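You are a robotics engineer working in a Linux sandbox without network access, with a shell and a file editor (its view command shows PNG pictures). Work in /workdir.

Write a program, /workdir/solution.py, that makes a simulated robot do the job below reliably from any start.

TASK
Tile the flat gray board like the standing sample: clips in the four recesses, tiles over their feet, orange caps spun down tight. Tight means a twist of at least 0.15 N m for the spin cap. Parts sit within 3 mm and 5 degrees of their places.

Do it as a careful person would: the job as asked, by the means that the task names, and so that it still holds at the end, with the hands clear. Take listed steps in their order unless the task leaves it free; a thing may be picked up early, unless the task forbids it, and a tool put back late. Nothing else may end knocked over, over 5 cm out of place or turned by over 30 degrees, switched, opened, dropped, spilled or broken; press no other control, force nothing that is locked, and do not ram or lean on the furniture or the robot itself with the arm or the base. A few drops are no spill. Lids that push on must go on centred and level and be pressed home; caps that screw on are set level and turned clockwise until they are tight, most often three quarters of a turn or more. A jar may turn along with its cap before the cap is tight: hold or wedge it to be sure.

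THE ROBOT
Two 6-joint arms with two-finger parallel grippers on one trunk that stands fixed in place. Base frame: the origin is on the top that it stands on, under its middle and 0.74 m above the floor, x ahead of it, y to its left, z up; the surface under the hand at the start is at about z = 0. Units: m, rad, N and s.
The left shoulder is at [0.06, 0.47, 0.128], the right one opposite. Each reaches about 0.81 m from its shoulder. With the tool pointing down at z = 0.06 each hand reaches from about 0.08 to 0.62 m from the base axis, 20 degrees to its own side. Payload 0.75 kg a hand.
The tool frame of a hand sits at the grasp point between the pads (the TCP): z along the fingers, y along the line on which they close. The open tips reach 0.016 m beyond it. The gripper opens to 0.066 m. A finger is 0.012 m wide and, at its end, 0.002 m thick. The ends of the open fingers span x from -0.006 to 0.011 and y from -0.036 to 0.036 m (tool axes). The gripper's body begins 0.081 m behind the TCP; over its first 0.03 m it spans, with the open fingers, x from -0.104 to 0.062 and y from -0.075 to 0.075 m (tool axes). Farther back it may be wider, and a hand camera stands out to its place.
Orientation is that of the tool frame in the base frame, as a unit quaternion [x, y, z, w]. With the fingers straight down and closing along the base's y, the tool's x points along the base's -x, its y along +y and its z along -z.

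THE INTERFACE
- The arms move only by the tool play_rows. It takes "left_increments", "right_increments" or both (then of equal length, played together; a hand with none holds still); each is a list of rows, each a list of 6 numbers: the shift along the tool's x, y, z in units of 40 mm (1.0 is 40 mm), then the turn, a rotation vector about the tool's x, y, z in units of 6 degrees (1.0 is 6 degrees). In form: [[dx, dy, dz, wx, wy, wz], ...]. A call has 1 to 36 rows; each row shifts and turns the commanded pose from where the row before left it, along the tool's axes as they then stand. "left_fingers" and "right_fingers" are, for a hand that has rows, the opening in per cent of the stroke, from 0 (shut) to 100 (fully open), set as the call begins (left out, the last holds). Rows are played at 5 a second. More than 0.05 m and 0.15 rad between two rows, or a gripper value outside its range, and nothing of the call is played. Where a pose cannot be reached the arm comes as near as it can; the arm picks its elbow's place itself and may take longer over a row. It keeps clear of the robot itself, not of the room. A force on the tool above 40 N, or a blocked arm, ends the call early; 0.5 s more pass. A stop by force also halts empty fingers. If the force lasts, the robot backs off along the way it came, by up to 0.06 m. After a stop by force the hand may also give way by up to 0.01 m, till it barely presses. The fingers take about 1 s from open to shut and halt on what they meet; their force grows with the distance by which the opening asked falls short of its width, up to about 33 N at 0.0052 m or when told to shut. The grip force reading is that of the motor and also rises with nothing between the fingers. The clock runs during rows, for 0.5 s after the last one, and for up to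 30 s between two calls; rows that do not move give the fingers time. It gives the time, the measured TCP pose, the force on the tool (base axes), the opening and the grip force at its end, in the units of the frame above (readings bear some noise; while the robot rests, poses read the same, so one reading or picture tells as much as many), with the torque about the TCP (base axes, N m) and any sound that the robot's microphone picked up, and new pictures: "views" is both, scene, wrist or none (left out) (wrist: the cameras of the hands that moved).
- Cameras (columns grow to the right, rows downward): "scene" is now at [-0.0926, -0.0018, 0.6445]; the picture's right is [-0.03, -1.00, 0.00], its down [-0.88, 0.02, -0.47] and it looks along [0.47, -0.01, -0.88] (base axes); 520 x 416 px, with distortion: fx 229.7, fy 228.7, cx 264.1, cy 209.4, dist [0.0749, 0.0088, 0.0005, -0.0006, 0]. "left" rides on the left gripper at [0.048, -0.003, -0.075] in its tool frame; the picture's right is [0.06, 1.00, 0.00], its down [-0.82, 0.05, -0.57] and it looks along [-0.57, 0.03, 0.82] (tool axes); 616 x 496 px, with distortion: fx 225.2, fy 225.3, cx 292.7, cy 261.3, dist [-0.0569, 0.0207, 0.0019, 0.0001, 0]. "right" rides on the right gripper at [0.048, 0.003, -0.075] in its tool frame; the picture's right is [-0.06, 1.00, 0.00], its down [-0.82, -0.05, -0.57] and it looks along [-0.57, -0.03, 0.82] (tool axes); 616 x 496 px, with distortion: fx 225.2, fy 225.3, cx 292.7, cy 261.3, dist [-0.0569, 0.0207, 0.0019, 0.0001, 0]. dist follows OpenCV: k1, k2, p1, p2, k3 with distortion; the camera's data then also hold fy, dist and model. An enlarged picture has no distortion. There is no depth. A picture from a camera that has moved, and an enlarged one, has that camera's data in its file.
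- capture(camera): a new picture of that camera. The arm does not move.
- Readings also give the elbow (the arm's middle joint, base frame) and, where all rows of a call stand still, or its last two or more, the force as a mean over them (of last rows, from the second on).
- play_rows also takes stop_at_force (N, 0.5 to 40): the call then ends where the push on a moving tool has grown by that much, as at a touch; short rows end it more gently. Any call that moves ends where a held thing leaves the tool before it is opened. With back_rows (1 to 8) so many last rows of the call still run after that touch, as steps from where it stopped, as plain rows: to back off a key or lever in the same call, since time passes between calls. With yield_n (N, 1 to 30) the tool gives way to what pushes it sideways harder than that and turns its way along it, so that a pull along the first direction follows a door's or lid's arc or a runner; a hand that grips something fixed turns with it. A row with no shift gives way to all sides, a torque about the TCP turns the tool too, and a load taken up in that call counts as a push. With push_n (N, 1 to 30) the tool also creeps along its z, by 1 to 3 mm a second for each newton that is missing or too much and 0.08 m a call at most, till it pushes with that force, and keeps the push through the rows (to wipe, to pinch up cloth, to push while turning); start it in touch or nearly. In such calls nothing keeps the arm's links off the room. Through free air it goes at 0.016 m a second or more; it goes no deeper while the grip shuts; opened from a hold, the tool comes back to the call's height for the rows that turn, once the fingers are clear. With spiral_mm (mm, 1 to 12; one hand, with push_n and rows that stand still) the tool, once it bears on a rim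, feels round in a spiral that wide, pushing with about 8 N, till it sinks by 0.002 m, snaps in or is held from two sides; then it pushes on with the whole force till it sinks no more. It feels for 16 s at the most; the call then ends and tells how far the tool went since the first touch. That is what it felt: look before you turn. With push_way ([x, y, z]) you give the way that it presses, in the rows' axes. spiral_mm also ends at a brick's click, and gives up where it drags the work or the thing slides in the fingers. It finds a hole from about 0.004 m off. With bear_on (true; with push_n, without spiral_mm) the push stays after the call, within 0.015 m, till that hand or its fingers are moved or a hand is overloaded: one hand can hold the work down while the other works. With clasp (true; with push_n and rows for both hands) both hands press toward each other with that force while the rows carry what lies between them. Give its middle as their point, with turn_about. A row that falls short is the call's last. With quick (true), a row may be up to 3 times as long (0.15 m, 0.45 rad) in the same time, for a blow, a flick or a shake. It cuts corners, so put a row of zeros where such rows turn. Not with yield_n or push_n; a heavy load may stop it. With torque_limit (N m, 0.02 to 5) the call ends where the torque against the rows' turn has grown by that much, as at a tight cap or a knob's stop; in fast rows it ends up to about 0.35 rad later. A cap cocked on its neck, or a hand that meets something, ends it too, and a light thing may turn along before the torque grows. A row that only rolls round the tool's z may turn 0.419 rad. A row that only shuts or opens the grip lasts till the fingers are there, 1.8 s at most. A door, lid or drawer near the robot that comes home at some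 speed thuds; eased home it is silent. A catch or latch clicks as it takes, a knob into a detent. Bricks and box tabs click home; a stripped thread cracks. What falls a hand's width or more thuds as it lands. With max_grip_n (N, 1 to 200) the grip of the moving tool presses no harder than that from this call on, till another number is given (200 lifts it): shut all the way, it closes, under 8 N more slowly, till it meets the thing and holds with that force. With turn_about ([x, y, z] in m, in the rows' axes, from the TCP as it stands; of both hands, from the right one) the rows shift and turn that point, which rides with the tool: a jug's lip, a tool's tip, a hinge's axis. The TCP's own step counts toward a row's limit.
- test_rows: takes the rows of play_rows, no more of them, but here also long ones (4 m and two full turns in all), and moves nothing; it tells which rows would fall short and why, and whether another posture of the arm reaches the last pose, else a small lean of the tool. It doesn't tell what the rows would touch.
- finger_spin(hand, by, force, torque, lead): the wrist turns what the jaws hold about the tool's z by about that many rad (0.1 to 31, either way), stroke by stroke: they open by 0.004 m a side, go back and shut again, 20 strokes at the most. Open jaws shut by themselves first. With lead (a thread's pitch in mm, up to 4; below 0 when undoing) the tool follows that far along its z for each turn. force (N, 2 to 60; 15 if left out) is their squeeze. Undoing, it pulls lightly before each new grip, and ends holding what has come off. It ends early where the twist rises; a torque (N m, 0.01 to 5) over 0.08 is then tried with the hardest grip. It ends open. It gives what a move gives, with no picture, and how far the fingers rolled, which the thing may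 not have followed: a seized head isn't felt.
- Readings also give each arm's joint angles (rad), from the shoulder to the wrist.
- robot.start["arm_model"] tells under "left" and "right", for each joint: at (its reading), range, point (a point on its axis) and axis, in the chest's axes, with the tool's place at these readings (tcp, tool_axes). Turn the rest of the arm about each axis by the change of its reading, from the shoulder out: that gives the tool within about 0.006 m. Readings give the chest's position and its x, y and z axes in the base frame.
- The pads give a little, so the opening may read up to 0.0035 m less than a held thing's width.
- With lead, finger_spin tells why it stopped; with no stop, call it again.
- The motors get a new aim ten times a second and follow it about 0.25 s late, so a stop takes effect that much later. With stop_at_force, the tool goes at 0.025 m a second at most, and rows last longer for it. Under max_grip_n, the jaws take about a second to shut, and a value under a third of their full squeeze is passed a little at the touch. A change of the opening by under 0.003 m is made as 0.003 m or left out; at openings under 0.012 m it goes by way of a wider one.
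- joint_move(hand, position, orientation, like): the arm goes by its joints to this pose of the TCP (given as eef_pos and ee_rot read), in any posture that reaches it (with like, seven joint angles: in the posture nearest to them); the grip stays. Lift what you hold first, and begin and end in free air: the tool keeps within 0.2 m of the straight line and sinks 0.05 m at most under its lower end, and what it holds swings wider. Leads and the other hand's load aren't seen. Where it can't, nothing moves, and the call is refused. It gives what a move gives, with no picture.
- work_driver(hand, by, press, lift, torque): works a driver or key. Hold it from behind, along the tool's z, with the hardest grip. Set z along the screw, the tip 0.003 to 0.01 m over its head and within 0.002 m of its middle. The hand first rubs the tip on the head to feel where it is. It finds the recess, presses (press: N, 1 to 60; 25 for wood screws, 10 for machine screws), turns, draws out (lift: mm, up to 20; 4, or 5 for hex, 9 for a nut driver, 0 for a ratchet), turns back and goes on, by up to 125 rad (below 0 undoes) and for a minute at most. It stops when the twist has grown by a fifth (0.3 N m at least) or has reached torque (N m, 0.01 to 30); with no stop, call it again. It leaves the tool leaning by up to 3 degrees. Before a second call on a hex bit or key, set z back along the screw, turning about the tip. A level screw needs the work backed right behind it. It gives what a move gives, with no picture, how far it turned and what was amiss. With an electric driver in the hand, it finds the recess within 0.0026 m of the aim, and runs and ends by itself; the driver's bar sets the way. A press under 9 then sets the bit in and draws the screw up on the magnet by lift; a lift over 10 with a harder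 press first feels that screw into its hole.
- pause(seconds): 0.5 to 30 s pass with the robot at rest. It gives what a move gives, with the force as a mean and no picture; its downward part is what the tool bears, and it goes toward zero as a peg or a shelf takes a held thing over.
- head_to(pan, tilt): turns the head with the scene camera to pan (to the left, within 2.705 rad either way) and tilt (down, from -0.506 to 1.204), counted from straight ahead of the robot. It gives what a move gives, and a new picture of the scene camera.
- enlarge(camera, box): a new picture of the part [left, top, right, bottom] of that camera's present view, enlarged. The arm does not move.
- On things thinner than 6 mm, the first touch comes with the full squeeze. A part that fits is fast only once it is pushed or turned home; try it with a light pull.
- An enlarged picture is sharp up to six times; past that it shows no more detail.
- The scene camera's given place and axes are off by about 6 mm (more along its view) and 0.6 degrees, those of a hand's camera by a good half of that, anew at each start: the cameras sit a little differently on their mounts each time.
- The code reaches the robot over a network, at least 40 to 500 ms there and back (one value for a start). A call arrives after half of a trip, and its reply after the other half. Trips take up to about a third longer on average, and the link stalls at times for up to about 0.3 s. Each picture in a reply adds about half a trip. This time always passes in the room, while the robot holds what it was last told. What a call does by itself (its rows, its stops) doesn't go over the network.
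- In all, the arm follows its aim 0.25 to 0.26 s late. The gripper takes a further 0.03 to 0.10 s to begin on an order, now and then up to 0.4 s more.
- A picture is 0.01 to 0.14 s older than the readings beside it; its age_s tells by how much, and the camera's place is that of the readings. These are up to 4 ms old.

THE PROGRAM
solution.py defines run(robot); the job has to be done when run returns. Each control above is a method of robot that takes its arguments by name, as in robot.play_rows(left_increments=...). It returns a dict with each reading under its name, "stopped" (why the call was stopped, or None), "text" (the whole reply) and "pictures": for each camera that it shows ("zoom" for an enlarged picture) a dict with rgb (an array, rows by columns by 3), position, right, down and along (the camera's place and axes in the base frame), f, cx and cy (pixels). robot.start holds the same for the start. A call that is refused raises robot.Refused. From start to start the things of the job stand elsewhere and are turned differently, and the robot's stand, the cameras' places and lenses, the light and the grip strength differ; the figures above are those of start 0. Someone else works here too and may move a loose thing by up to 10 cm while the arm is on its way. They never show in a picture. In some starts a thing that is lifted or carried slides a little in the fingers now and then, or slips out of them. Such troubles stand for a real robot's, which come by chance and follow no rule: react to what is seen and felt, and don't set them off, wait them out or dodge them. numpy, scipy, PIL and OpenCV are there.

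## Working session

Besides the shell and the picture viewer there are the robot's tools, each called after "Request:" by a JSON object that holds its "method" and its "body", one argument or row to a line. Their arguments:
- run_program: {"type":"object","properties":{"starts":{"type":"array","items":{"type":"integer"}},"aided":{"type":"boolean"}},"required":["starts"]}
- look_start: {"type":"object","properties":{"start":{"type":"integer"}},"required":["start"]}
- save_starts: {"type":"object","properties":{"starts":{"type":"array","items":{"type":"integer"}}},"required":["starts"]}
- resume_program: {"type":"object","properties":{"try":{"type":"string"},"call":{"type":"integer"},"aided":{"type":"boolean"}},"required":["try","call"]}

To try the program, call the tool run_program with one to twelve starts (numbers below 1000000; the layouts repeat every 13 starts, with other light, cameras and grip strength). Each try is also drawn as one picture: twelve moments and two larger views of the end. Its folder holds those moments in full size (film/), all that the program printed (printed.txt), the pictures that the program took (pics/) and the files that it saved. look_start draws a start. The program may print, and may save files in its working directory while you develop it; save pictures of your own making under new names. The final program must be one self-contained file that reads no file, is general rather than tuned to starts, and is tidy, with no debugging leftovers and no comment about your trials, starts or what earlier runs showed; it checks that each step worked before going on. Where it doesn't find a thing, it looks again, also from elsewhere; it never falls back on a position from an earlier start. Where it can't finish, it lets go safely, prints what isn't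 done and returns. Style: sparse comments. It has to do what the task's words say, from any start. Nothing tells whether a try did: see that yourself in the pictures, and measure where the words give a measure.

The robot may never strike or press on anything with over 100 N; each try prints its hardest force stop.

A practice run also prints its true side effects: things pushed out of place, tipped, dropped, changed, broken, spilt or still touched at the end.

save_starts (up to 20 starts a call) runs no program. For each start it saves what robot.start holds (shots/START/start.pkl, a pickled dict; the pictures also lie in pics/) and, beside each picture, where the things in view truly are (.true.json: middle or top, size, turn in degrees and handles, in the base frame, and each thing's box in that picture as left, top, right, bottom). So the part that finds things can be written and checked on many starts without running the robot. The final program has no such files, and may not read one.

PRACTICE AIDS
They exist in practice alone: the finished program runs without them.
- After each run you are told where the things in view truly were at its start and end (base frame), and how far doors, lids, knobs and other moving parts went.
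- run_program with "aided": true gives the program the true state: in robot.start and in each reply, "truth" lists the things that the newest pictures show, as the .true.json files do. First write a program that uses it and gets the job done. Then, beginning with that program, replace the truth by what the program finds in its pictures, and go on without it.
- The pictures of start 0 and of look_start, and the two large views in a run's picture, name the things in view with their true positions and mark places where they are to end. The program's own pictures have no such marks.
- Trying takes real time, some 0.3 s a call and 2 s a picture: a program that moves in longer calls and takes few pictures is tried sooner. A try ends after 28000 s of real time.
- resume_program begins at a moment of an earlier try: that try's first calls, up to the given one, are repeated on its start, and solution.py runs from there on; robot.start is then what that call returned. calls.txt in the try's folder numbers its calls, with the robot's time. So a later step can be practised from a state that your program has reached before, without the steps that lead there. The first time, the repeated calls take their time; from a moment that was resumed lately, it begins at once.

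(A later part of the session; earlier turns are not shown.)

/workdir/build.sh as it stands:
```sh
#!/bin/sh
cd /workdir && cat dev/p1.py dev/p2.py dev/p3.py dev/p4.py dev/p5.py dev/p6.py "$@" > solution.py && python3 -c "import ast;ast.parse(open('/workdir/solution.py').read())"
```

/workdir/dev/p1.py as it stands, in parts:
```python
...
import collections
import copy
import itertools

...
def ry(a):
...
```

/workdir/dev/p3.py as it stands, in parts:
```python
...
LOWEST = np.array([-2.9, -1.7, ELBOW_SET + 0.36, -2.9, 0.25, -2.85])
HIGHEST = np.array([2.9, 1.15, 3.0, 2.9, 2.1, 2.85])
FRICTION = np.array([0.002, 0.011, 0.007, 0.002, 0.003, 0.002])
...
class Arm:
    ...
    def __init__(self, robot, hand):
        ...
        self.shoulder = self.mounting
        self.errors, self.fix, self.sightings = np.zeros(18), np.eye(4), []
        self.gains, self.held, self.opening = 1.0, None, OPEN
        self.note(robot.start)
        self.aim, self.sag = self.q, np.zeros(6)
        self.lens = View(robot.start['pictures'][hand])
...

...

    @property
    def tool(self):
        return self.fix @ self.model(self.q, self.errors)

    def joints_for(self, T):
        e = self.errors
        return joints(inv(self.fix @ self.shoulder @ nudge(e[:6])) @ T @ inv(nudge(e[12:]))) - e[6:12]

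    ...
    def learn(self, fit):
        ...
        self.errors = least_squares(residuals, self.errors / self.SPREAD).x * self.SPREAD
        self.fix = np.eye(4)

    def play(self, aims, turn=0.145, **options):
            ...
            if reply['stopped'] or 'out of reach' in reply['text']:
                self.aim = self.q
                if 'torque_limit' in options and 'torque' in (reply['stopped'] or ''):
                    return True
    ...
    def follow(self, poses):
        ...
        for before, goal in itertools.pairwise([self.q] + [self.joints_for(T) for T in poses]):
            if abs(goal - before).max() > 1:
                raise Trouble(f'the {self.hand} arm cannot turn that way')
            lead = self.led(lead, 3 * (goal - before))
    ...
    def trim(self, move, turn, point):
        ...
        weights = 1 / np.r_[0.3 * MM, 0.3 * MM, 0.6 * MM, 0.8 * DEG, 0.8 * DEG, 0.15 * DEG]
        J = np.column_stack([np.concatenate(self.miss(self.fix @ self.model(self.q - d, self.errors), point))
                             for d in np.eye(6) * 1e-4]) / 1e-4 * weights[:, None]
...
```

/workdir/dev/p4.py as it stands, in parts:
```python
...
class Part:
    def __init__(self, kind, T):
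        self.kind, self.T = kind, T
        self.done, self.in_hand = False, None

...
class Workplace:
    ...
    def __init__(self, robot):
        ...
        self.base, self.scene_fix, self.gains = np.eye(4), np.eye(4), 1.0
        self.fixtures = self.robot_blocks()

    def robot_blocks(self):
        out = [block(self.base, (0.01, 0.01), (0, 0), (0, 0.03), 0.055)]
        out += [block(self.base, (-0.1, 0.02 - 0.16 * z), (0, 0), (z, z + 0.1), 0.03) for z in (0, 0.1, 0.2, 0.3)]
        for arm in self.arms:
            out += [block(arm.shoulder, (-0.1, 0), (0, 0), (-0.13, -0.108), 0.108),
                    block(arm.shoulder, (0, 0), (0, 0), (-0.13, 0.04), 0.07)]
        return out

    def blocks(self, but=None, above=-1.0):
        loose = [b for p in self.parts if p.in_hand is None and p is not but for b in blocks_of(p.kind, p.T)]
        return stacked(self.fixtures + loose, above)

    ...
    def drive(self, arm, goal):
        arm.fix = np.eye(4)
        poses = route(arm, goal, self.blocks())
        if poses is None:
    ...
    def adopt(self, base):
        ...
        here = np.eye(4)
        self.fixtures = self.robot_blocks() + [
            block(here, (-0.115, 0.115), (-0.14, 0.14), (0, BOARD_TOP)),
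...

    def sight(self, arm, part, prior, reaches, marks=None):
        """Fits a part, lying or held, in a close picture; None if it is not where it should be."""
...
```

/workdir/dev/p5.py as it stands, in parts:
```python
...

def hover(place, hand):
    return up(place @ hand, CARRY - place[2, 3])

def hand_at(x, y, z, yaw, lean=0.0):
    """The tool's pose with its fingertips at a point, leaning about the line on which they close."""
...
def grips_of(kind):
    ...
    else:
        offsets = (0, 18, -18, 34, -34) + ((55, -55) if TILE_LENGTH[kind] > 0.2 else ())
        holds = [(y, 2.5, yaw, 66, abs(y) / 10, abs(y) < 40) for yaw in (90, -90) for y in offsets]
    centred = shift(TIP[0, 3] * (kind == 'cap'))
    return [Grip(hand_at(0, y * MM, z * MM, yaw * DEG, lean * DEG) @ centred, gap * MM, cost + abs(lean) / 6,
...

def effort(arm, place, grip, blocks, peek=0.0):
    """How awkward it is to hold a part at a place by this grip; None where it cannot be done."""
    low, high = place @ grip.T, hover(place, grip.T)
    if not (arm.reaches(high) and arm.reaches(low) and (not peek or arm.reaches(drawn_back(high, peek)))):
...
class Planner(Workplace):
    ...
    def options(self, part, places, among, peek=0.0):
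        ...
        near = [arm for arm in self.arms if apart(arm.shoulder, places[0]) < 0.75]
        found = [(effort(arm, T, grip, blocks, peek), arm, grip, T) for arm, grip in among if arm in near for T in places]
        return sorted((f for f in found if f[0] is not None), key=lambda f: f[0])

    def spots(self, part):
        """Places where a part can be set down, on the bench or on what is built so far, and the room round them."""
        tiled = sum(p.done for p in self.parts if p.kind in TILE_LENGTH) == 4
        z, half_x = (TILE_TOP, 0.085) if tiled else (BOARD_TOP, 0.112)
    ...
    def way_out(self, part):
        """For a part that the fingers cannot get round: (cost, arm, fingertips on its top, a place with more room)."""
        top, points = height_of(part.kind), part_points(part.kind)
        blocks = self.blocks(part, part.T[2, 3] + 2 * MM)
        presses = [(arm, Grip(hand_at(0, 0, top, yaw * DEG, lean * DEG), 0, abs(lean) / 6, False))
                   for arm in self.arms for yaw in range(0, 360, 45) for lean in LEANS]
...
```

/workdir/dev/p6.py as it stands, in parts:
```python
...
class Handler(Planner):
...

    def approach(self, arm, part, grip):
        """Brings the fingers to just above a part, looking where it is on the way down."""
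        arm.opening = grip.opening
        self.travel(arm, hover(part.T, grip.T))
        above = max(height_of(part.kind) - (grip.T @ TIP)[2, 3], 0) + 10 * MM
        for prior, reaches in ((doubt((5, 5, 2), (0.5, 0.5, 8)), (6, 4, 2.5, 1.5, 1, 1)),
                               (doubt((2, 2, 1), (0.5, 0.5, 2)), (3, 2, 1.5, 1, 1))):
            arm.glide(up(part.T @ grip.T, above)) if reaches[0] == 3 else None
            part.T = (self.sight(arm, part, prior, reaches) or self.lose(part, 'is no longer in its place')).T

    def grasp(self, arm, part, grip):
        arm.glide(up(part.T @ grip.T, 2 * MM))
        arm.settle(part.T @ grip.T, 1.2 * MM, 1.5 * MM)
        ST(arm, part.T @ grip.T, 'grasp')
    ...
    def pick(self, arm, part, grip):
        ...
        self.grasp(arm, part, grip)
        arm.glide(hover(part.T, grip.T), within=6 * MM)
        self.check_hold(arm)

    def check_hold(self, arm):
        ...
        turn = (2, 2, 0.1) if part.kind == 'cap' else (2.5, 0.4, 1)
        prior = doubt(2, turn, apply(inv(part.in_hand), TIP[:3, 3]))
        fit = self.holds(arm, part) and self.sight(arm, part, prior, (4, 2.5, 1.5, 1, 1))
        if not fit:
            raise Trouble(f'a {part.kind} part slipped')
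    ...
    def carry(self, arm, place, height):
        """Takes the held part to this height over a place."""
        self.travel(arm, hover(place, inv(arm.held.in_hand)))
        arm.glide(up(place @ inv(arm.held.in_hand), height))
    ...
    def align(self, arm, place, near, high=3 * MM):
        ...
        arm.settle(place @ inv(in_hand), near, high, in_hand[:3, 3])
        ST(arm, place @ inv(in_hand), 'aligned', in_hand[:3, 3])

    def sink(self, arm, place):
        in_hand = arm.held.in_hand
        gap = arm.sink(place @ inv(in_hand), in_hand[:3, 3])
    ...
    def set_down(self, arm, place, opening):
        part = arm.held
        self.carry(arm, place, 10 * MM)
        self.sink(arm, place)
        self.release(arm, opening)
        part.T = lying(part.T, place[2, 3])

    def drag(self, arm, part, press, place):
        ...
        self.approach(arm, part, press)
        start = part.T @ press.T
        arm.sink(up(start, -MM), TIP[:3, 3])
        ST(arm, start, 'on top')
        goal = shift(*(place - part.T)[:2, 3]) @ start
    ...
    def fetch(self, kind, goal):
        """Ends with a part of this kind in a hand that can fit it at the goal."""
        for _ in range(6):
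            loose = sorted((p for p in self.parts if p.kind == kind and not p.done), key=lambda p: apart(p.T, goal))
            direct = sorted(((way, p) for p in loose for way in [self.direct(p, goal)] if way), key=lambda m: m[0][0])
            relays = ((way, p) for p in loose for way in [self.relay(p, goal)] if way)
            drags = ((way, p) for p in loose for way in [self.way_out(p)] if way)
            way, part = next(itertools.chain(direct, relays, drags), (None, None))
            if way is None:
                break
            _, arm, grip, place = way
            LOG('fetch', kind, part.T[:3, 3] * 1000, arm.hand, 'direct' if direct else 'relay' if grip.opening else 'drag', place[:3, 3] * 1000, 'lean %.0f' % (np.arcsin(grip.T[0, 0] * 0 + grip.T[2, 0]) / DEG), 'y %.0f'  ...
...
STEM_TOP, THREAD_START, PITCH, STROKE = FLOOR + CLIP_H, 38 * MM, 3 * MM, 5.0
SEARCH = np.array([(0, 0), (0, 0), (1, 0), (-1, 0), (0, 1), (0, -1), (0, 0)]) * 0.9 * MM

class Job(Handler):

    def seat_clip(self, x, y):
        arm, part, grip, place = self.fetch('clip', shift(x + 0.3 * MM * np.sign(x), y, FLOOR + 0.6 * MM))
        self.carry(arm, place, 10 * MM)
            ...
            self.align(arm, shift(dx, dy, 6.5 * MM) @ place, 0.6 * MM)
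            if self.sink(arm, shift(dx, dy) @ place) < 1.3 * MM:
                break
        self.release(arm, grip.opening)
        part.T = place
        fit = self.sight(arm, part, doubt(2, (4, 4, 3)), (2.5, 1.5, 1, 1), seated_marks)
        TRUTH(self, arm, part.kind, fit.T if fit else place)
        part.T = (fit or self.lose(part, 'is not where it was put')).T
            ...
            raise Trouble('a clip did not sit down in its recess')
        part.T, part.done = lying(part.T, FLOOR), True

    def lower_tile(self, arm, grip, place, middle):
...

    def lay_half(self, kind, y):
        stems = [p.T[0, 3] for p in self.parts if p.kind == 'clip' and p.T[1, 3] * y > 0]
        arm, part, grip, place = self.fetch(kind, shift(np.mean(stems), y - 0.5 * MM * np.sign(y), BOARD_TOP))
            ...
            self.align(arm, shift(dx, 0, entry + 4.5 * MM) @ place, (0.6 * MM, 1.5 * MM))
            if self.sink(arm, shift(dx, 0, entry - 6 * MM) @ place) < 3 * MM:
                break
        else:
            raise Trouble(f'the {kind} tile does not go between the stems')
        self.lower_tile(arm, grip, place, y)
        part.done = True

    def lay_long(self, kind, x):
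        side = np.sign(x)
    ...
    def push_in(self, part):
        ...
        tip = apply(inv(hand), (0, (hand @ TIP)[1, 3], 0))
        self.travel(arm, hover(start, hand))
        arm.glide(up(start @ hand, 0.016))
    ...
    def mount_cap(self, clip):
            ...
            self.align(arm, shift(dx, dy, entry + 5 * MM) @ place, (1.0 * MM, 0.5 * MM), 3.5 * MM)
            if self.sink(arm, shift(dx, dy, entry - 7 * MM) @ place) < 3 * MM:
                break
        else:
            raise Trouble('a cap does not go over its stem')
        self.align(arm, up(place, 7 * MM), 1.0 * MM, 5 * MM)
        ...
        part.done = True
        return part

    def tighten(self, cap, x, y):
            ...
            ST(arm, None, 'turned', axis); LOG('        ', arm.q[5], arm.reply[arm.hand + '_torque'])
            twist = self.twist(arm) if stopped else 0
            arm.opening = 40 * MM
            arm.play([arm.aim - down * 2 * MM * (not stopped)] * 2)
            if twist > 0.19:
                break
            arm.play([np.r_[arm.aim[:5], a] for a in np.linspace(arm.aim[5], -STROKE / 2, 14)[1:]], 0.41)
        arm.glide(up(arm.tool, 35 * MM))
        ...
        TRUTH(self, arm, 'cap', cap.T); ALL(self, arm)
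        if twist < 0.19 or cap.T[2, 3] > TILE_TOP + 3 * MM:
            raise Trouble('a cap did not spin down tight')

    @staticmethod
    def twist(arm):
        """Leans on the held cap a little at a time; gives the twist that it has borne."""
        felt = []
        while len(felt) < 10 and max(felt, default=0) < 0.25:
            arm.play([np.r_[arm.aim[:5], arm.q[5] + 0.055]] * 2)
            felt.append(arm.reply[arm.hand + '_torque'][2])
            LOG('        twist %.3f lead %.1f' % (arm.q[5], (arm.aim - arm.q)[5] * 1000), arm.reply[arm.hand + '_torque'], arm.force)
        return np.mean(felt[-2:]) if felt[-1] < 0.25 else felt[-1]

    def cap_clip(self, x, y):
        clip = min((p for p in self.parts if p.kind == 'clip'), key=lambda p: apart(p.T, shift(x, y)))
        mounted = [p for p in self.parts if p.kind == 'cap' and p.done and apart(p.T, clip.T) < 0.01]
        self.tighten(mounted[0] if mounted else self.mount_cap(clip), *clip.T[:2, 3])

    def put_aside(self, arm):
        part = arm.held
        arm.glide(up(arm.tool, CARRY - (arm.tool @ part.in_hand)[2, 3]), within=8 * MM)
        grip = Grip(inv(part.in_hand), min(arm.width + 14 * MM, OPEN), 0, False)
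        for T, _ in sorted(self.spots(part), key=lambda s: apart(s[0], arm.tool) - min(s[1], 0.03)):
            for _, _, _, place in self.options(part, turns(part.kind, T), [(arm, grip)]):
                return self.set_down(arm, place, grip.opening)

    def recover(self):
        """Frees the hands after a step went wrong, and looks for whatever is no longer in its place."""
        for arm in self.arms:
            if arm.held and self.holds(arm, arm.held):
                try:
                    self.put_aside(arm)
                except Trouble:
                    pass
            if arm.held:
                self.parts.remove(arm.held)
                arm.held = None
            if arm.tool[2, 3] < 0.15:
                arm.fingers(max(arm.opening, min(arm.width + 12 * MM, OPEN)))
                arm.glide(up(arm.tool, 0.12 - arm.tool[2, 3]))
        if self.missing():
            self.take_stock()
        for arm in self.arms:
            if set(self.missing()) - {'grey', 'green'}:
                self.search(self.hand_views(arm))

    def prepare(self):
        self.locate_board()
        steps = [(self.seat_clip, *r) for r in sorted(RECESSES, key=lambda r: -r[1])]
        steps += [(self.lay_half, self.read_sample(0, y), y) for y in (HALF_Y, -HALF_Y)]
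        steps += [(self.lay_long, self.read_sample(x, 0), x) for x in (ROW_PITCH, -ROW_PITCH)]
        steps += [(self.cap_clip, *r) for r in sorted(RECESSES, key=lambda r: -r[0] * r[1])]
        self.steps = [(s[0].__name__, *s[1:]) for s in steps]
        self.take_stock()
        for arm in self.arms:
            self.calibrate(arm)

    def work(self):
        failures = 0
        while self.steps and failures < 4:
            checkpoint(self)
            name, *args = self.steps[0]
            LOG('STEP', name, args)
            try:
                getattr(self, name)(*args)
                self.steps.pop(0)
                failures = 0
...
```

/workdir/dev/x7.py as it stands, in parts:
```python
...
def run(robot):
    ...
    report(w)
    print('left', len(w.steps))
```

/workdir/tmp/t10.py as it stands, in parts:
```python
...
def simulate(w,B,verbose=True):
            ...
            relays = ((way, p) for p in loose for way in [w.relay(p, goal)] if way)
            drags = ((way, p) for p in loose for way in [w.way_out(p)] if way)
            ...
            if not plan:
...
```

View /workdir/tmp/m.png

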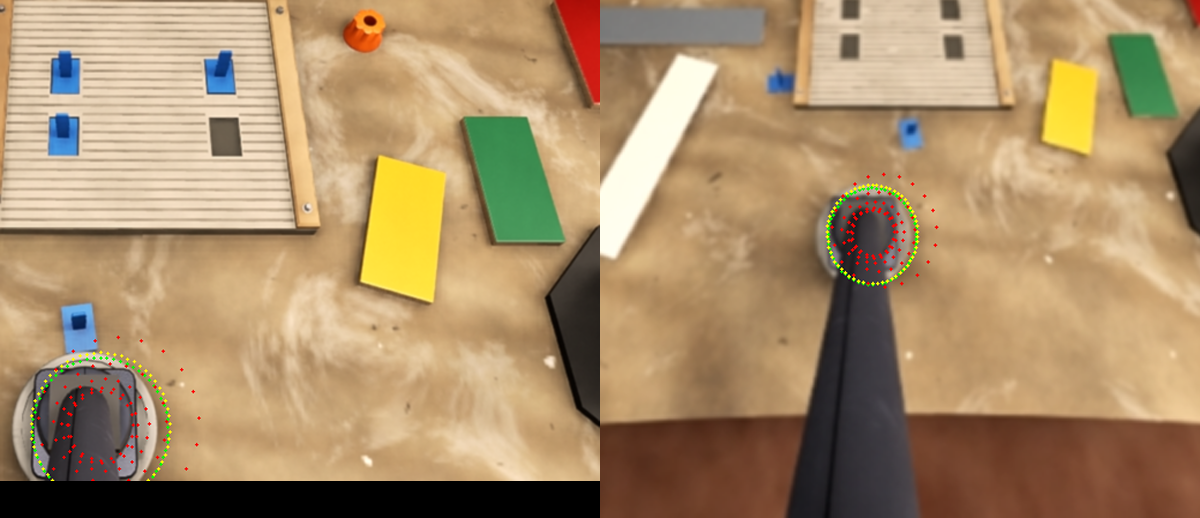

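```bash
cd /workdir && python3 - <<'E'
def sub(f,*pairs):
    p=open(f).read()
    for a,b in zip(pairs[::2],pairs[1::2]):
        assert p.count(a)==1,(f,a,p.count(a))
        p=p.replace(a,b)
    open(f,'w').write(p)
open('tmp/ed.py','w').write('''def sub(f,*pairs):
    f='/workdir/dev/'+f
    p=open(f).read()
    for a,b in zip(pairs[::2],pairs[1::2]):
        assert p.count(a)==1,(f,a,p.count(a))
        p=p.replace(a,b)
    open(f,'w').write(p)
def cut(f,a,b,new):
    f='/workdir/dev/'+f
    p=open(f).read()
    i=p.index(a);j=p.index(b,i) if b else len(p)
    open(f,'w').write(p[:i]+new+p[j:])
''')
exec(open('tmp/ed.py').read())
sub('p3.py',"HIGHEST = np.array([2.9, 1.15, 3.0,","HIGHEST = np.array([2.9, 1.15, 2.56,",
"self.aim, self.sag = self.q, np.zeros(6)","self.aim, self.sag, self.adrift = self.q, np.zeros(6), False",
"""                self.aim = self.q
""","""                self.aim, self.adrift = self.q, True
""",
"""    @property
    def touching(self):""","""    def anchor(self):
        \"\"\"After a stop the motors' aim is known only roughly; in free air this sets it anew.\"\"\"
        if self.adrift:
            self.aim, T = self.q, self.mounting @ forward(self.q)
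            self.note(self.robot.joint_move(hand=self.hand, position=T[:3, 3].tolist(),
                                            orientation=Rotation.from_matrix(T[:3, :3]).as_quat().tolist()))
            self.sag, self.adrift = np.zeros(6), False

    @property
    def touching(self):""",
"""            if abs(goal - before).max() > 1:
                raise Trouble(f'the {self.hand} arm cannot turn that way')""","""            if abs(goal - before).max() > 1 or goal[2] < ELBOW_SET + 0.1:
                raise Trouble(f'the {self.hand} arm cannot go that way')""",
"return self.fix @ self.model(self.q, self.errors)","return self.model(self.q, self.errors)",
"inv(self.fix @ self.shoulder @ nudge(e[:6]))","inv(self.shoulder @ nudge(e[:6]))",
"        self.fix = np.eye(4)\n","",
"self.errors, self.fix, self.sightings = np.zeros(18), np.eye(4), []","self.errors, self.sightings = np.zeros(18), []",
"self.miss(self.fix @ self.model(","self.miss(self.model(",
)
sub('p4.py',"        arm.fix = np.eye(4)\n","        arm.anchor()\n",
"self.done, self.in_hand = False, None","self.done, self.in_hand = None, None",
"""        self.fixtures = self.robot_blocks()

""","""        self.fixtures = self.robot_blocks()

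""")
cut('p4.py',"    def robot_blocks(self):","    def blocks(self",'''    def robot_blocks(self):
        shoulders = [arm.shoulder @ shift(*arm.errors[:2]) for arm in self.arms]
        trunk = self.base @ shift(*np.mean([arm.errors[:2] for arm in self.arms], 0))
        return [block(trunk, (0, 0), (0, 0), (0, 0.03), 0.054),
                *(block(trunk, (-0.1, -0.2 * z), (0, 0), (z, z + 0.05), 0.03) for z in np.arange(0, 0.4, 0.05)),
                *(block(T, (-0.1, 0), (0, 0), (-0.13, -0.108), 0.108) for T in shoulders),
                *(block(T, (0, 0), (0, 0), (-0.13, 0.04), 0.07) for T in shoulders)]

''')
cut('p5.py',"def hover(place","def hand_at",'''def hover(kind, place, hand):
    """The tool's pose that has a part at carrying height over a place; higher for a tile that may droop."""
    lowest = apply(place, np.vstack(solids(kind)))[:, 2].min()
    return up(place @ hand, max(CARRY - lowest, 15 * MM) + (kind in TILE_LENGTH) * abs((hand @ TIP)[1, 3]) / 3)


''')
sub('p5.py',"""        offsets = (0, 18, -18, 34, -34) + ((55, -55) if TILE_LENGTH[kind] > 0.2 else ())
        holds = [(y, 2.5, yaw, 66, abs(y) / 10, abs(y) < 40) for yaw in (90, -90) for y in offsets]
""","""        holds = [(2 * k / TILE_LENGTH[kind], 2.5, yaw, 66, 2.5 * k * k, abs(k) < 2)
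                 for yaw in (90, -90) for k in (0, 1, -1, 2, -2)]
""",
"def effort(arm, place, grip, blocks, peek=0.0):","def effort(arm, kind, place, grip, blocks, peek):",
"hover(place, grip.T)","hover(kind, place, grip.T)",
"""        found = [(effort(arm, T, grip, blocks, peek), arm, grip, T) for arm, grip in among if arm in near for T in places]
""","""        found = [(effort(arm, part.kind, T, grip, blocks, peek), arm, grip, T) for arm, grip in among for T in places
                 if arm in near and not any(abs(T @ grip.T - failed).max() < 0.1 and apart(T @ grip.T, failed) < 6 * MM
                                            for failed in arm.shunned)]
""",
"tiled = sum(p.done for p in self.parts if p.kind in TILE_LENGTH) == 4","tiled = sum(p.kind in TILE_LENGTH for p in self.parts if p.done) == 4",
'''"""For a part that the fingers cannot get round: (cost, arm, fingertips on its top, a place with more room)."""
        top, points = height_of(part.kind), part_points(part.kind)
''','''"""For a tile that the fingers cannot get round: (cost, arm, fingertips on its top, a place with more room)."""
        points = part_points(part.kind)
''',
"hand_at(0, 0, top, yaw","hand_at(0, 0, TILE_H, yaw")
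sub('p3.py',"self.gains, self.held, self.opening = 1.0, None, OPEN","self.gains, self.held, self.opening, self.shunned = 1.0, None, OPEN, []")
p=open('dev/p4.py').read()
p=p.replace("        self.fixtures = self.robot_blocks()\n\n","        self.fixtures = []\n\n").replace("self.fixtures = self.robot_blocks() + [","self.fixtures = [")
p=p.replace("stacked(self.fixtures + loose, above)","stacked(self.robot_blocks() + self.fixtures + loose, above)")
open('dev/p4.py','w').write(p)
cut('p4.py',"    def sight(self",None,'''    def sight(self, arm, part, prior, reaches, marks=None, tries=()):
        """Fits a part, lying or held, in a close picture, if need be from other first guesses; None if it is not there."""
        T = part.T if part.in_hand is None else arm.tool @ part.in_hand
        corners = np.vstack(solids(part.kind))
        view = arm.view(apply(T, box(*np.column_stack([corners.min(0) - 0.012, corners.max(0) + 0.012]).ravel())))
        others = [apply(p.T, s) for p in self.parts if p is not part and p.in_hand is None
                  and p.kind not in TILE_LENGTH and T[2, 3] < p.T[2, 3] + 0.02 for s in solids(p.kind)]
        view = view.without(others + ([BOARD] if T[2, 3] < 5 * MM else []))
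        fit = Fit([view], marks or marks_of(part.kind), T, prior, reaches)
        if fit.share < 0.8:
            fit = max([fit] + [Fit([view], marks or marks_of(part.kind), T @ other, prior, reaches) for other in tries],
                      key=lambda f: f.count * f.share)
        colour, seen = overlap(view, part.kind, fit.T)
        LOG('sight', part.kind, part.in_hand is not None, unnudge(inv(T) @ fit.T) * U, 'share %.2f n %d colour %.2f seen %.2f' % (fit.share, fit.count, colour, seen), view=view, fit=fit)
        return fit if fit.share > 0.6 and fit.count > 15 and (colour > 0.3 or part.kind in TILE_LENGTH) else None
''')
cut('p6.py',"    def approach(self","    def grasp(self",'''    def approach(self, arm, part, grip):
        """Brings the open fingers to just above a part, looking where it is on the way down."""
        def look(prior, reaches):
            part.T = (self.sight(arm, part, prior, reaches) or self.lose(part, 'is no longer in its place')).T
        arm.opening = grip.opening or OPEN
        arm.shunned.append(part.T @ grip.T)
        self.travel(arm, hover(part.kind, part.T, grip.T))
        look(doubt((5, 5, 2), (0.5, 0.5, 8)), (6, 4, 2.5, 1.5, 1, 1))
        top = apply(part.T, np.vstack(solids(part.kind)))[:, 2].max()
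        arm.glide(up(part.T @ grip.T, min(top - (part.T @ grip.T @ TIP)[2, 3], 0.03) + 10 * MM))
        look(doubt((2, 2, 1), (0.5, 0.5, 2)), (3, 2, 1.5, 1, 1))

''')
sub('p6.py',"""        arm.glide(hover(part.T, grip.T), within=6 * MM)
        self.check_hold(arm)
""","""        arm.glide(hover(part.kind, part.T, grip.T), within=6 * MM)
        self.check_hold(arm)
        arm.shunned.pop()
""",
"""        prior = doubt(2, turn, apply(inv(part.in_hand), TIP[:3, 3]))
        fit = self.holds(arm, part) and self.sight(arm, part, prior, (4, 2.5, 1.5, 1, 1))
""","""        pads = inv(part.in_hand) @ TIP @ shift(z=-5 * MM)
        slips = [pads @ pose(ry(a * DEG), (0, 0, z * MM)) @ inv(pads) for a in (0, 7, -7, 15, -15, 25, -25) for z in (0, 5)]
        fit = self.holds(arm, part) and self.sight(arm, part, doubt(2, turn, pads[:3, 3]), (4, 2.5, 1.5, 1, 1), tries=slips)
""",
"self.travel(arm, hover(place, inv(arm.held.in_hand)))","self.travel(arm, hover(arm.held.kind, place, inv(arm.held.in_hand)))",
"""        ST(arm, place @ inv(in_hand), 'aligned', in_hand[:3, 3])
""","""        ST(arm, place @ inv(in_hand), 'aligned', in_hand[:3, 3])
        if apart(arm.tool @ in_hand, place) > 3 * MM:
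            raise Trouble(f'the {arm.hand} hand cannot line a part up')
""",
"""        self.carry(arm, place, 10 * MM)
        self.sink(arm, place)
        self.release(arm, opening)
""","""        self.travel(arm, hover(part.kind, place, inv(part.in_hand)))
        with contextlib.suppress(Trouble):
            self.check_hold(arm)
        arm.glide(up(place @ inv(part.in_hand), 12 * MM))
        self.sink(arm, place)
        self.release(arm, opening)
""",
"""        start = part.T @ press.T
        arm.sink""","""        start = part.T @ press.T
        arm.fingers(0)
        arm.sink""",
"self.travel(arm, hover(start, hand))","self.travel(arm, hover(part.kind, start, hand))",
"""            relays = ((way, p) for p in loose for way in [self.relay(p, goal)] if way)
            drags = ((way, p) for p in loose for way in [self.way_out(p)] if way)
            way, part = next(itertools.chain(direct, relays, drags), (None, None))
""","""            relays = ((way, p) for p in loose for way in [self.relay(p, goal)] if way)
            drags = ((way, p) for p in loose if kind in TILE_LENGTH for way in [self.way_out(p)] if way)
            easy = [m for m in direct if m[0][0] < 6 or hop > 1]
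            way, part = next(itertools.chain(easy, relays, direct, drags), (None, None))
            direct = any(way is m[0] for m in direct)
""","        for _ in range(6):\n            loose","        for hop in range(6):\n            loose",
"        part.T, part.done = lying(part.T, FLOOR), True\n","        part.T = lying(part.T, FLOOR)\n        return part\n",
"""        self.lower_tile(arm, grip, place, y)
        part.done = True
""","""        self.lower_tile(arm, grip, place, y)
        return part
""",
"""                part.done = True
                return
""","""                return part
""",
"""        self.release(arm, grip.opening)
        part.done = True
        return part
""","""        self.release(arm, grip.opening)
        return part
""",
"""            if self.sink(arm, shift(dx, dy) @ place) < 1.3 * MM:
                break
""","""            if self.sink(arm, shift(dx, dy) @ place) < 1.3 * MM:
                break
            self.check_hold(arm)
""",
"""entry - 6 * MM) @ place) < 3 * MM:
                break
""","""entry - 6 * MM) @ place) < 3 * MM:
                break
            self.check_hold(arm)
""",
"""entry - 7 * MM) @ place) < 3 * MM:
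                break
""","""entry - 7 * MM) @ place) < 3 * MM:
                break
            self.check_hold(arm)
""",
"def seat_clip(self, x, y):","def seat_clip(self, kind, x, y):","self.fetch('clip', shift(x + 0.3","self.fetch(kind, shift(x + 0.3",
"def lay_half(self, kind, y):","def lay_half(self, kind, _, y):","def lay_long(self, kind, x):","def lay_long(self, kind, x, _):",
"if p.kind == 'clip' and p.T[1, 3] * y > 0]","if p.kind == 'clip' and p.T[1, 3] * y > 0]",
"""            twist = self.twist(arm) if stopped else 0
""","""            tight = stopped and self.bears_twist(arm)
""","""            if twist > 0.19:
                break
""","""            arm.anchor()
            if tight:
                break
""","if twist < 0.19 or cap","if not tight or cap",
)
cut('p6.py',"    @staticmethod\n    def twist","    def put_aside",'''    @staticmethod
    def bears_twist(arm):
        """Leans on the held cap a little at a time, till it bears well over the twist that counts as tight."""
        felt = [arm.reply[arm.hand + '_torque'][2]]
        while len(felt) < 16 and min(felt[-2:]) < TIGHT + 0.1:
            arm.play([arm.aim + np.eye(6)[5] * np.clip((TIGHT + 0.14 - felt[-1]) / 7, 0, 0.04)] * 2)
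            felt.append(arm.reply[arm.hand + '_torque'][2])
        LOG('        twist', felt)
        return len(felt) > 1 and min(felt[-2:]) > TIGHT + 0.05

    def cap_clip(self, kind, x, y):
        clip = min((p for p in self.parts if p.kind == 'clip'), key=lambda p: apart(p.T, shift(x, y)))
        mounted = [p for p in self.parts if p.kind == kind and apart(p.T, clip.T) < 4 * MM and p.T[2, 3] < STEM_TOP - 8 * MM]
        cap = mounted[0] if mounted else self.mount_cap(clip)
        self.tighten(cap, *clip.T[:2, 3])
        return cap

    def inspect(self):
        """Looks over what is built; a part that has left its place is no longer counted as done."""
        for arm in self.arms:
            self.park(arm)
        view = self.scene_zoom(box(-0.11, 0.11, -0.135, 0.135, BOARD_TOP, STEM_TOP))
        tiles = [p for p in self.parts if p.done and p.kind in TILE_LENGTH]
        for part in [p for p in self.parts if p.done]:
            if part.kind == 'clip' and any(p.T[1, 3] * part.T[1, 3] > 1e-3 for p in tiles):
                continue
            before = [apply(p.T, s) for p in self.parts if p is not part and p.kind not in TILE_LENGTH
                      and not (part.kind == 'cap' and p.kind == 'clip') for s in solids(p.kind)]
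            marks = seated_marks if part.kind == 'clip' else marks_of(part.kind)
            fit = Fit([view.without(before)], marks, lying(part.T, LEVELS.get(part.kind, BOARD_TOP)), resting(1.5, 2), (2.5, 2, 1.5))
            colour, _ = overlap(view.without(before), part.kind, fit.T)
            LOG('inspect', part.kind, fit.T[:2, 3] * 1000, 'yaw %.1f share %.2f n %d colour %.2f' % (wrap(yaw_of(fit.T), np.pi) / DEG, fit.share, fit.count, colour), view=view if fit.share < 0.8 else None, fit=fit)
            if fit.share < 0.55 or apart(fit.T, shift(*part.done[2:])) > 3.2 * MM or (part.kind != 'white' and colour < 0.3):
                LOG('DISPLACED', part.kind); print('displaced', part.kind)
                self.parts.remove(part)

''')
cut('p6.py',"    def recover(self",None,'''    def recover(self):
        """Frees the hands after a step went wrong, and looks for whatever is no longer in its place."""
        for arm in self.arms:
            if arm.held and self.holds(arm, arm.held):
                with contextlib.suppress(Trouble):
                    self.put_aside(arm)
            if arm.held:
                self.parts.remove(arm.held)
                arm.held = None
            if arm.tool[2, 3] < 0.15:
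                arm.fingers(max(arm.opening, min(arm.width + 12 * MM, OPEN)))
                arm.glide(up(arm.tool, max(0.1 - arm.tool[2, 3], 0.01)))
        self.inspect()
        if self.missing():
            self.take_stock()
        for arm in self.arms:
            if set(self.missing()) - {'grey', 'green'}:
                self.search(self.hand_views(arm))

    def prepare(self):
        self.locate_board()
        self.steps = [('seat_clip', 'clip', *r) for r in sorted(RECESSES, key=lambda r: -r[1])]
        self.steps += [('lay_half', self.read_sample(0, y), 0, y) for y in (HALF_Y, -HALF_Y)]
        self.steps += [('lay_long', self.read_sample(x, 0), x, 0) for x in (ROW_PITCH, -ROW_PITCH)]
        self.steps += [('cap_clip', 'cap', *r) for r in sorted(RECESSES, key=lambda r: -r[0] * r[1])]
        self.take_stock()
        for arm in self.arms:
            self.calibrate(arm)

    def left_to_do(self):
        return [step for step in self.steps if not any(p.done == step for p in self.parts)]

    def work(self):
        failures = collections.Counter()
        while self.left_to_do() and max(failures.values(), default=0) < 5:
            checkpoint(self)
            step = self.left_to_do()[0]
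            LOG('STEP', *step)
            try:
                getattr(self, step[0])(*step[1:]).done = step
                if len(self.left_to_do()) % 4 == 0:
                    self.inspect()
                    if self.missing():
                        self.take_stock()
            except Trouble as trouble:
                LOG('TROUBLE', trouble); print('c%d' % self.robot.calls, step[0], trouble)
                checkpoint(self)
                failures[step] += 1
                self.recover()
        for arm in self.arms:
            self.park(arm)
''')
sub('p6.py',"SEARCH = np","TIGHT = 0.15\nLEVELS = {'clip': FLOOR, 'cap': TILE_TOP}\nSEARCH = np")
sub('p1.py',"import copy\n","import contextlib\nimport copy\n")
sub('x7.py',"len(w.steps)","len(w.left_to_do())")
p=open('tmp/t10.py').read().replace("hover(place,g.T)","hover(kind,place,g.T)").replace("""            plan, p = next(itertools.chain(direct, relays, drags), (None, None))
""","""            easy = [m for m in direct if m[0][0] < 6 or hop > 1]
            plan, p = next(itertools.chain(easy, relays, direct, drags), (None, None))
            direct = any(plan is m[0] for m in direct)
""").replace("for p in loose for way in [w.way_out(p)]","for p in loose if kind in TILE_LENGTH for way in [w.way_out(p)]")
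open('tmp/t10.py','w').write(p)
E
./build.sh dev/dbg.py dev/x7.py && (cd tmp && (python3 t10.py 0 2 4 5 8 1 > a.txt 2>&1 & python3 t10.py 11 3 10 6 7 9 12 > b.txt 2>&1; wait; cat a.txt b.txt)); python3 - <<'E'
exec(open('/workdir/dev/off.py').read())
class R: pass
for f in ('022_start5/state124','022_start8/state300','022_start10/state84','022_start2/state153'):
    w=load_state(Job,R(),f'/workdir/runs/{f}.pkl')
    print((w.base[:2,3]+np.mean([a.errors[:2] for a in w.arms],0)+w.B[:2])*1e3, (w.base[:2,3]+w.B[:2])*1e3,[a.errors[:2]*1e3 for a in w.arms])
E
```

```text
layout 0 [0.32 0.1  0.  ] 14
   clip  (479,-42) l c6.7 y0 ln32 -> (379,100) l c0.1 y0 ln0 ->
   clip  (416,-99) r c3.1 y0 ln0 -> (139,80) l c0.0 y0 ln0 ->
   red  (305,-379) r c7.0 y0 ln0 -> (60,-99) l c3.1 y-17 ln0 ->
   cap  (493,-143) r c3.0 y0 ln0 -> (139,80) l c0.0 y-0 ln0 ->
   hops 16 [] 22s
layout 2 [0.32 0.1  0.  ] 14
   red  (195,-383) r c11.6 y0 ln32 -> (119,20) l c2.6 y17 ln0 ->
   cap  (593,-132) r c7.6 y-2 ln22 -> (259,80) l c0.0 y3 ln0 ->
   hops 14 [] 14s
layout 4 [0.32 0.1  0.  ] 14
   clip  (370,-67) r c2.7 y0 ln0 -> (239,60) l c0.1 y0 ln0 ->
   red  (310,-385) r c6.1 y0 ln0 -> (119,40) l c2.5 y-17 ln0 ->
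   cap  (568,-176) r c4.6 y-3 ln7 -> (259,80) l c0.0 y3 ln0 ->
   hops 15 [] 19s
layout 5 [ 0.27 -0.05  0.  ] 14
   hops 12 [] 13s
layout 8 [0.32 0.1  0.  ] 14
   clip  (496,-207) r c3.9 y0 ln0 -> (159,40) l c0.2 y0 ln0 ->
   clip  (376,-269) r c3.2 y0 ln0 -> (159,20) l c0.2 y0 ln0 ->
   red  (412,-432) r c6.4 y0 ln0 -> (139,60) l c2.5 y17 ln0 ->
   cap  (528,-111) r c5.5 y-3 ln7 -> (139,40) l c0.0 y3 ln0 ->
   hops 16 [] 17s
layout 1 [0.32 0.   0.  ] 14
   clip  (463,-83) r c5.9 y0 ln0 -> (359,0) r c0.5 y0 ln0 ->
   hops 13 [] 11s
layout 11 [ 0.32 -0.1   0.  ] 14
   yellow  (326,-278) r c0.0 y0 ln0 DRAG -> (338,-299) r c2.6 y17 ln0 ->
   white  (465,225) l c4.6 y0 ln0 -> (139,-19) r c1.0 y0 ln0 ->
   hops 14 [] 15s
layout 3 [ 0.32 -0.1   0.  ] 14
   hops 12 [] 7s
layout 10 [ 0.32 -0.1   0.  ] 14
   white  (511,231) l c4.6 y0 ln0 -> (139,0) r c1.0 y0 ln0 ->
   hops 13 [] 13s
layout 6 [0.32 0.   0.  ] 14
   hops 12 [] 6s
layout 7 [0.32 0.   0.  ] 14
   hops 12 [] 7s
layout 9 [0.32 0.   0.  ] 14
   hops 12 [] 13s
layout 12 [0.32 0.   0.  ] 14
   hops 12 [] 8s
[-4.33  3.44] [ 10.72 -11.9 ] [array([-12.49,  14.69]), array([-17.61,  15.98])]
[0.02 1.97] [ 0.82 -2.52] [array([-7.5,  3.9]), array([5.89, 5.1 ])]
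[-3.4   0.39] [-9.66  0.65] [array([ 9.62, -0.63]), array([2.9 , 0.11])]
[-4.17  2.14] [ 4.94 -2.94] [array([-13.19,   2.07]), array([-5.02,  8.07])]
```

```bash
cd /workdir; ls; wc -l dev/*.py solution.py; cat build.sh; ls runs | tail -5
```

```text
build.sh
dev
lg.sh
mont.py
pics
plot.py
runs
shots
solution.py
start0
tmp
   108 dev/dbg.py
    27 dev/e2.py
    21 dev/e3.py
    31 dev/e4.py
    31 dev/exp_common.py
    35 dev/kin.py
     6 dev/off.py
   105 dev/p1.py
   398 dev/p2.py
   288 dev/p3.py
   203 dev/p4.py
   137 dev/p5.py
   410 dev/p6.py
    44 dev/vis0.py
    23 dev/x1.py
    60 dev/x2.py
    38 dev/x3.py
    13 dev/x4.py
    20 dev/x5.py
    43 dev/x6.py
    14 dev/x7.py
    56 dev/x8.py
  1663 solution.py
  3774 total
#!/bin/sh
cd /workdir && cat dev/p1.py dev/p2.py dev/p3.py dev/p4.py dev/p5.py dev/p6.py "$@" > solution.py && python3 -c "import ast;ast.parse(open('/workdir/solution.py').read())"
022_start2
022_start4
022_start5
022_start8
023_start8
```

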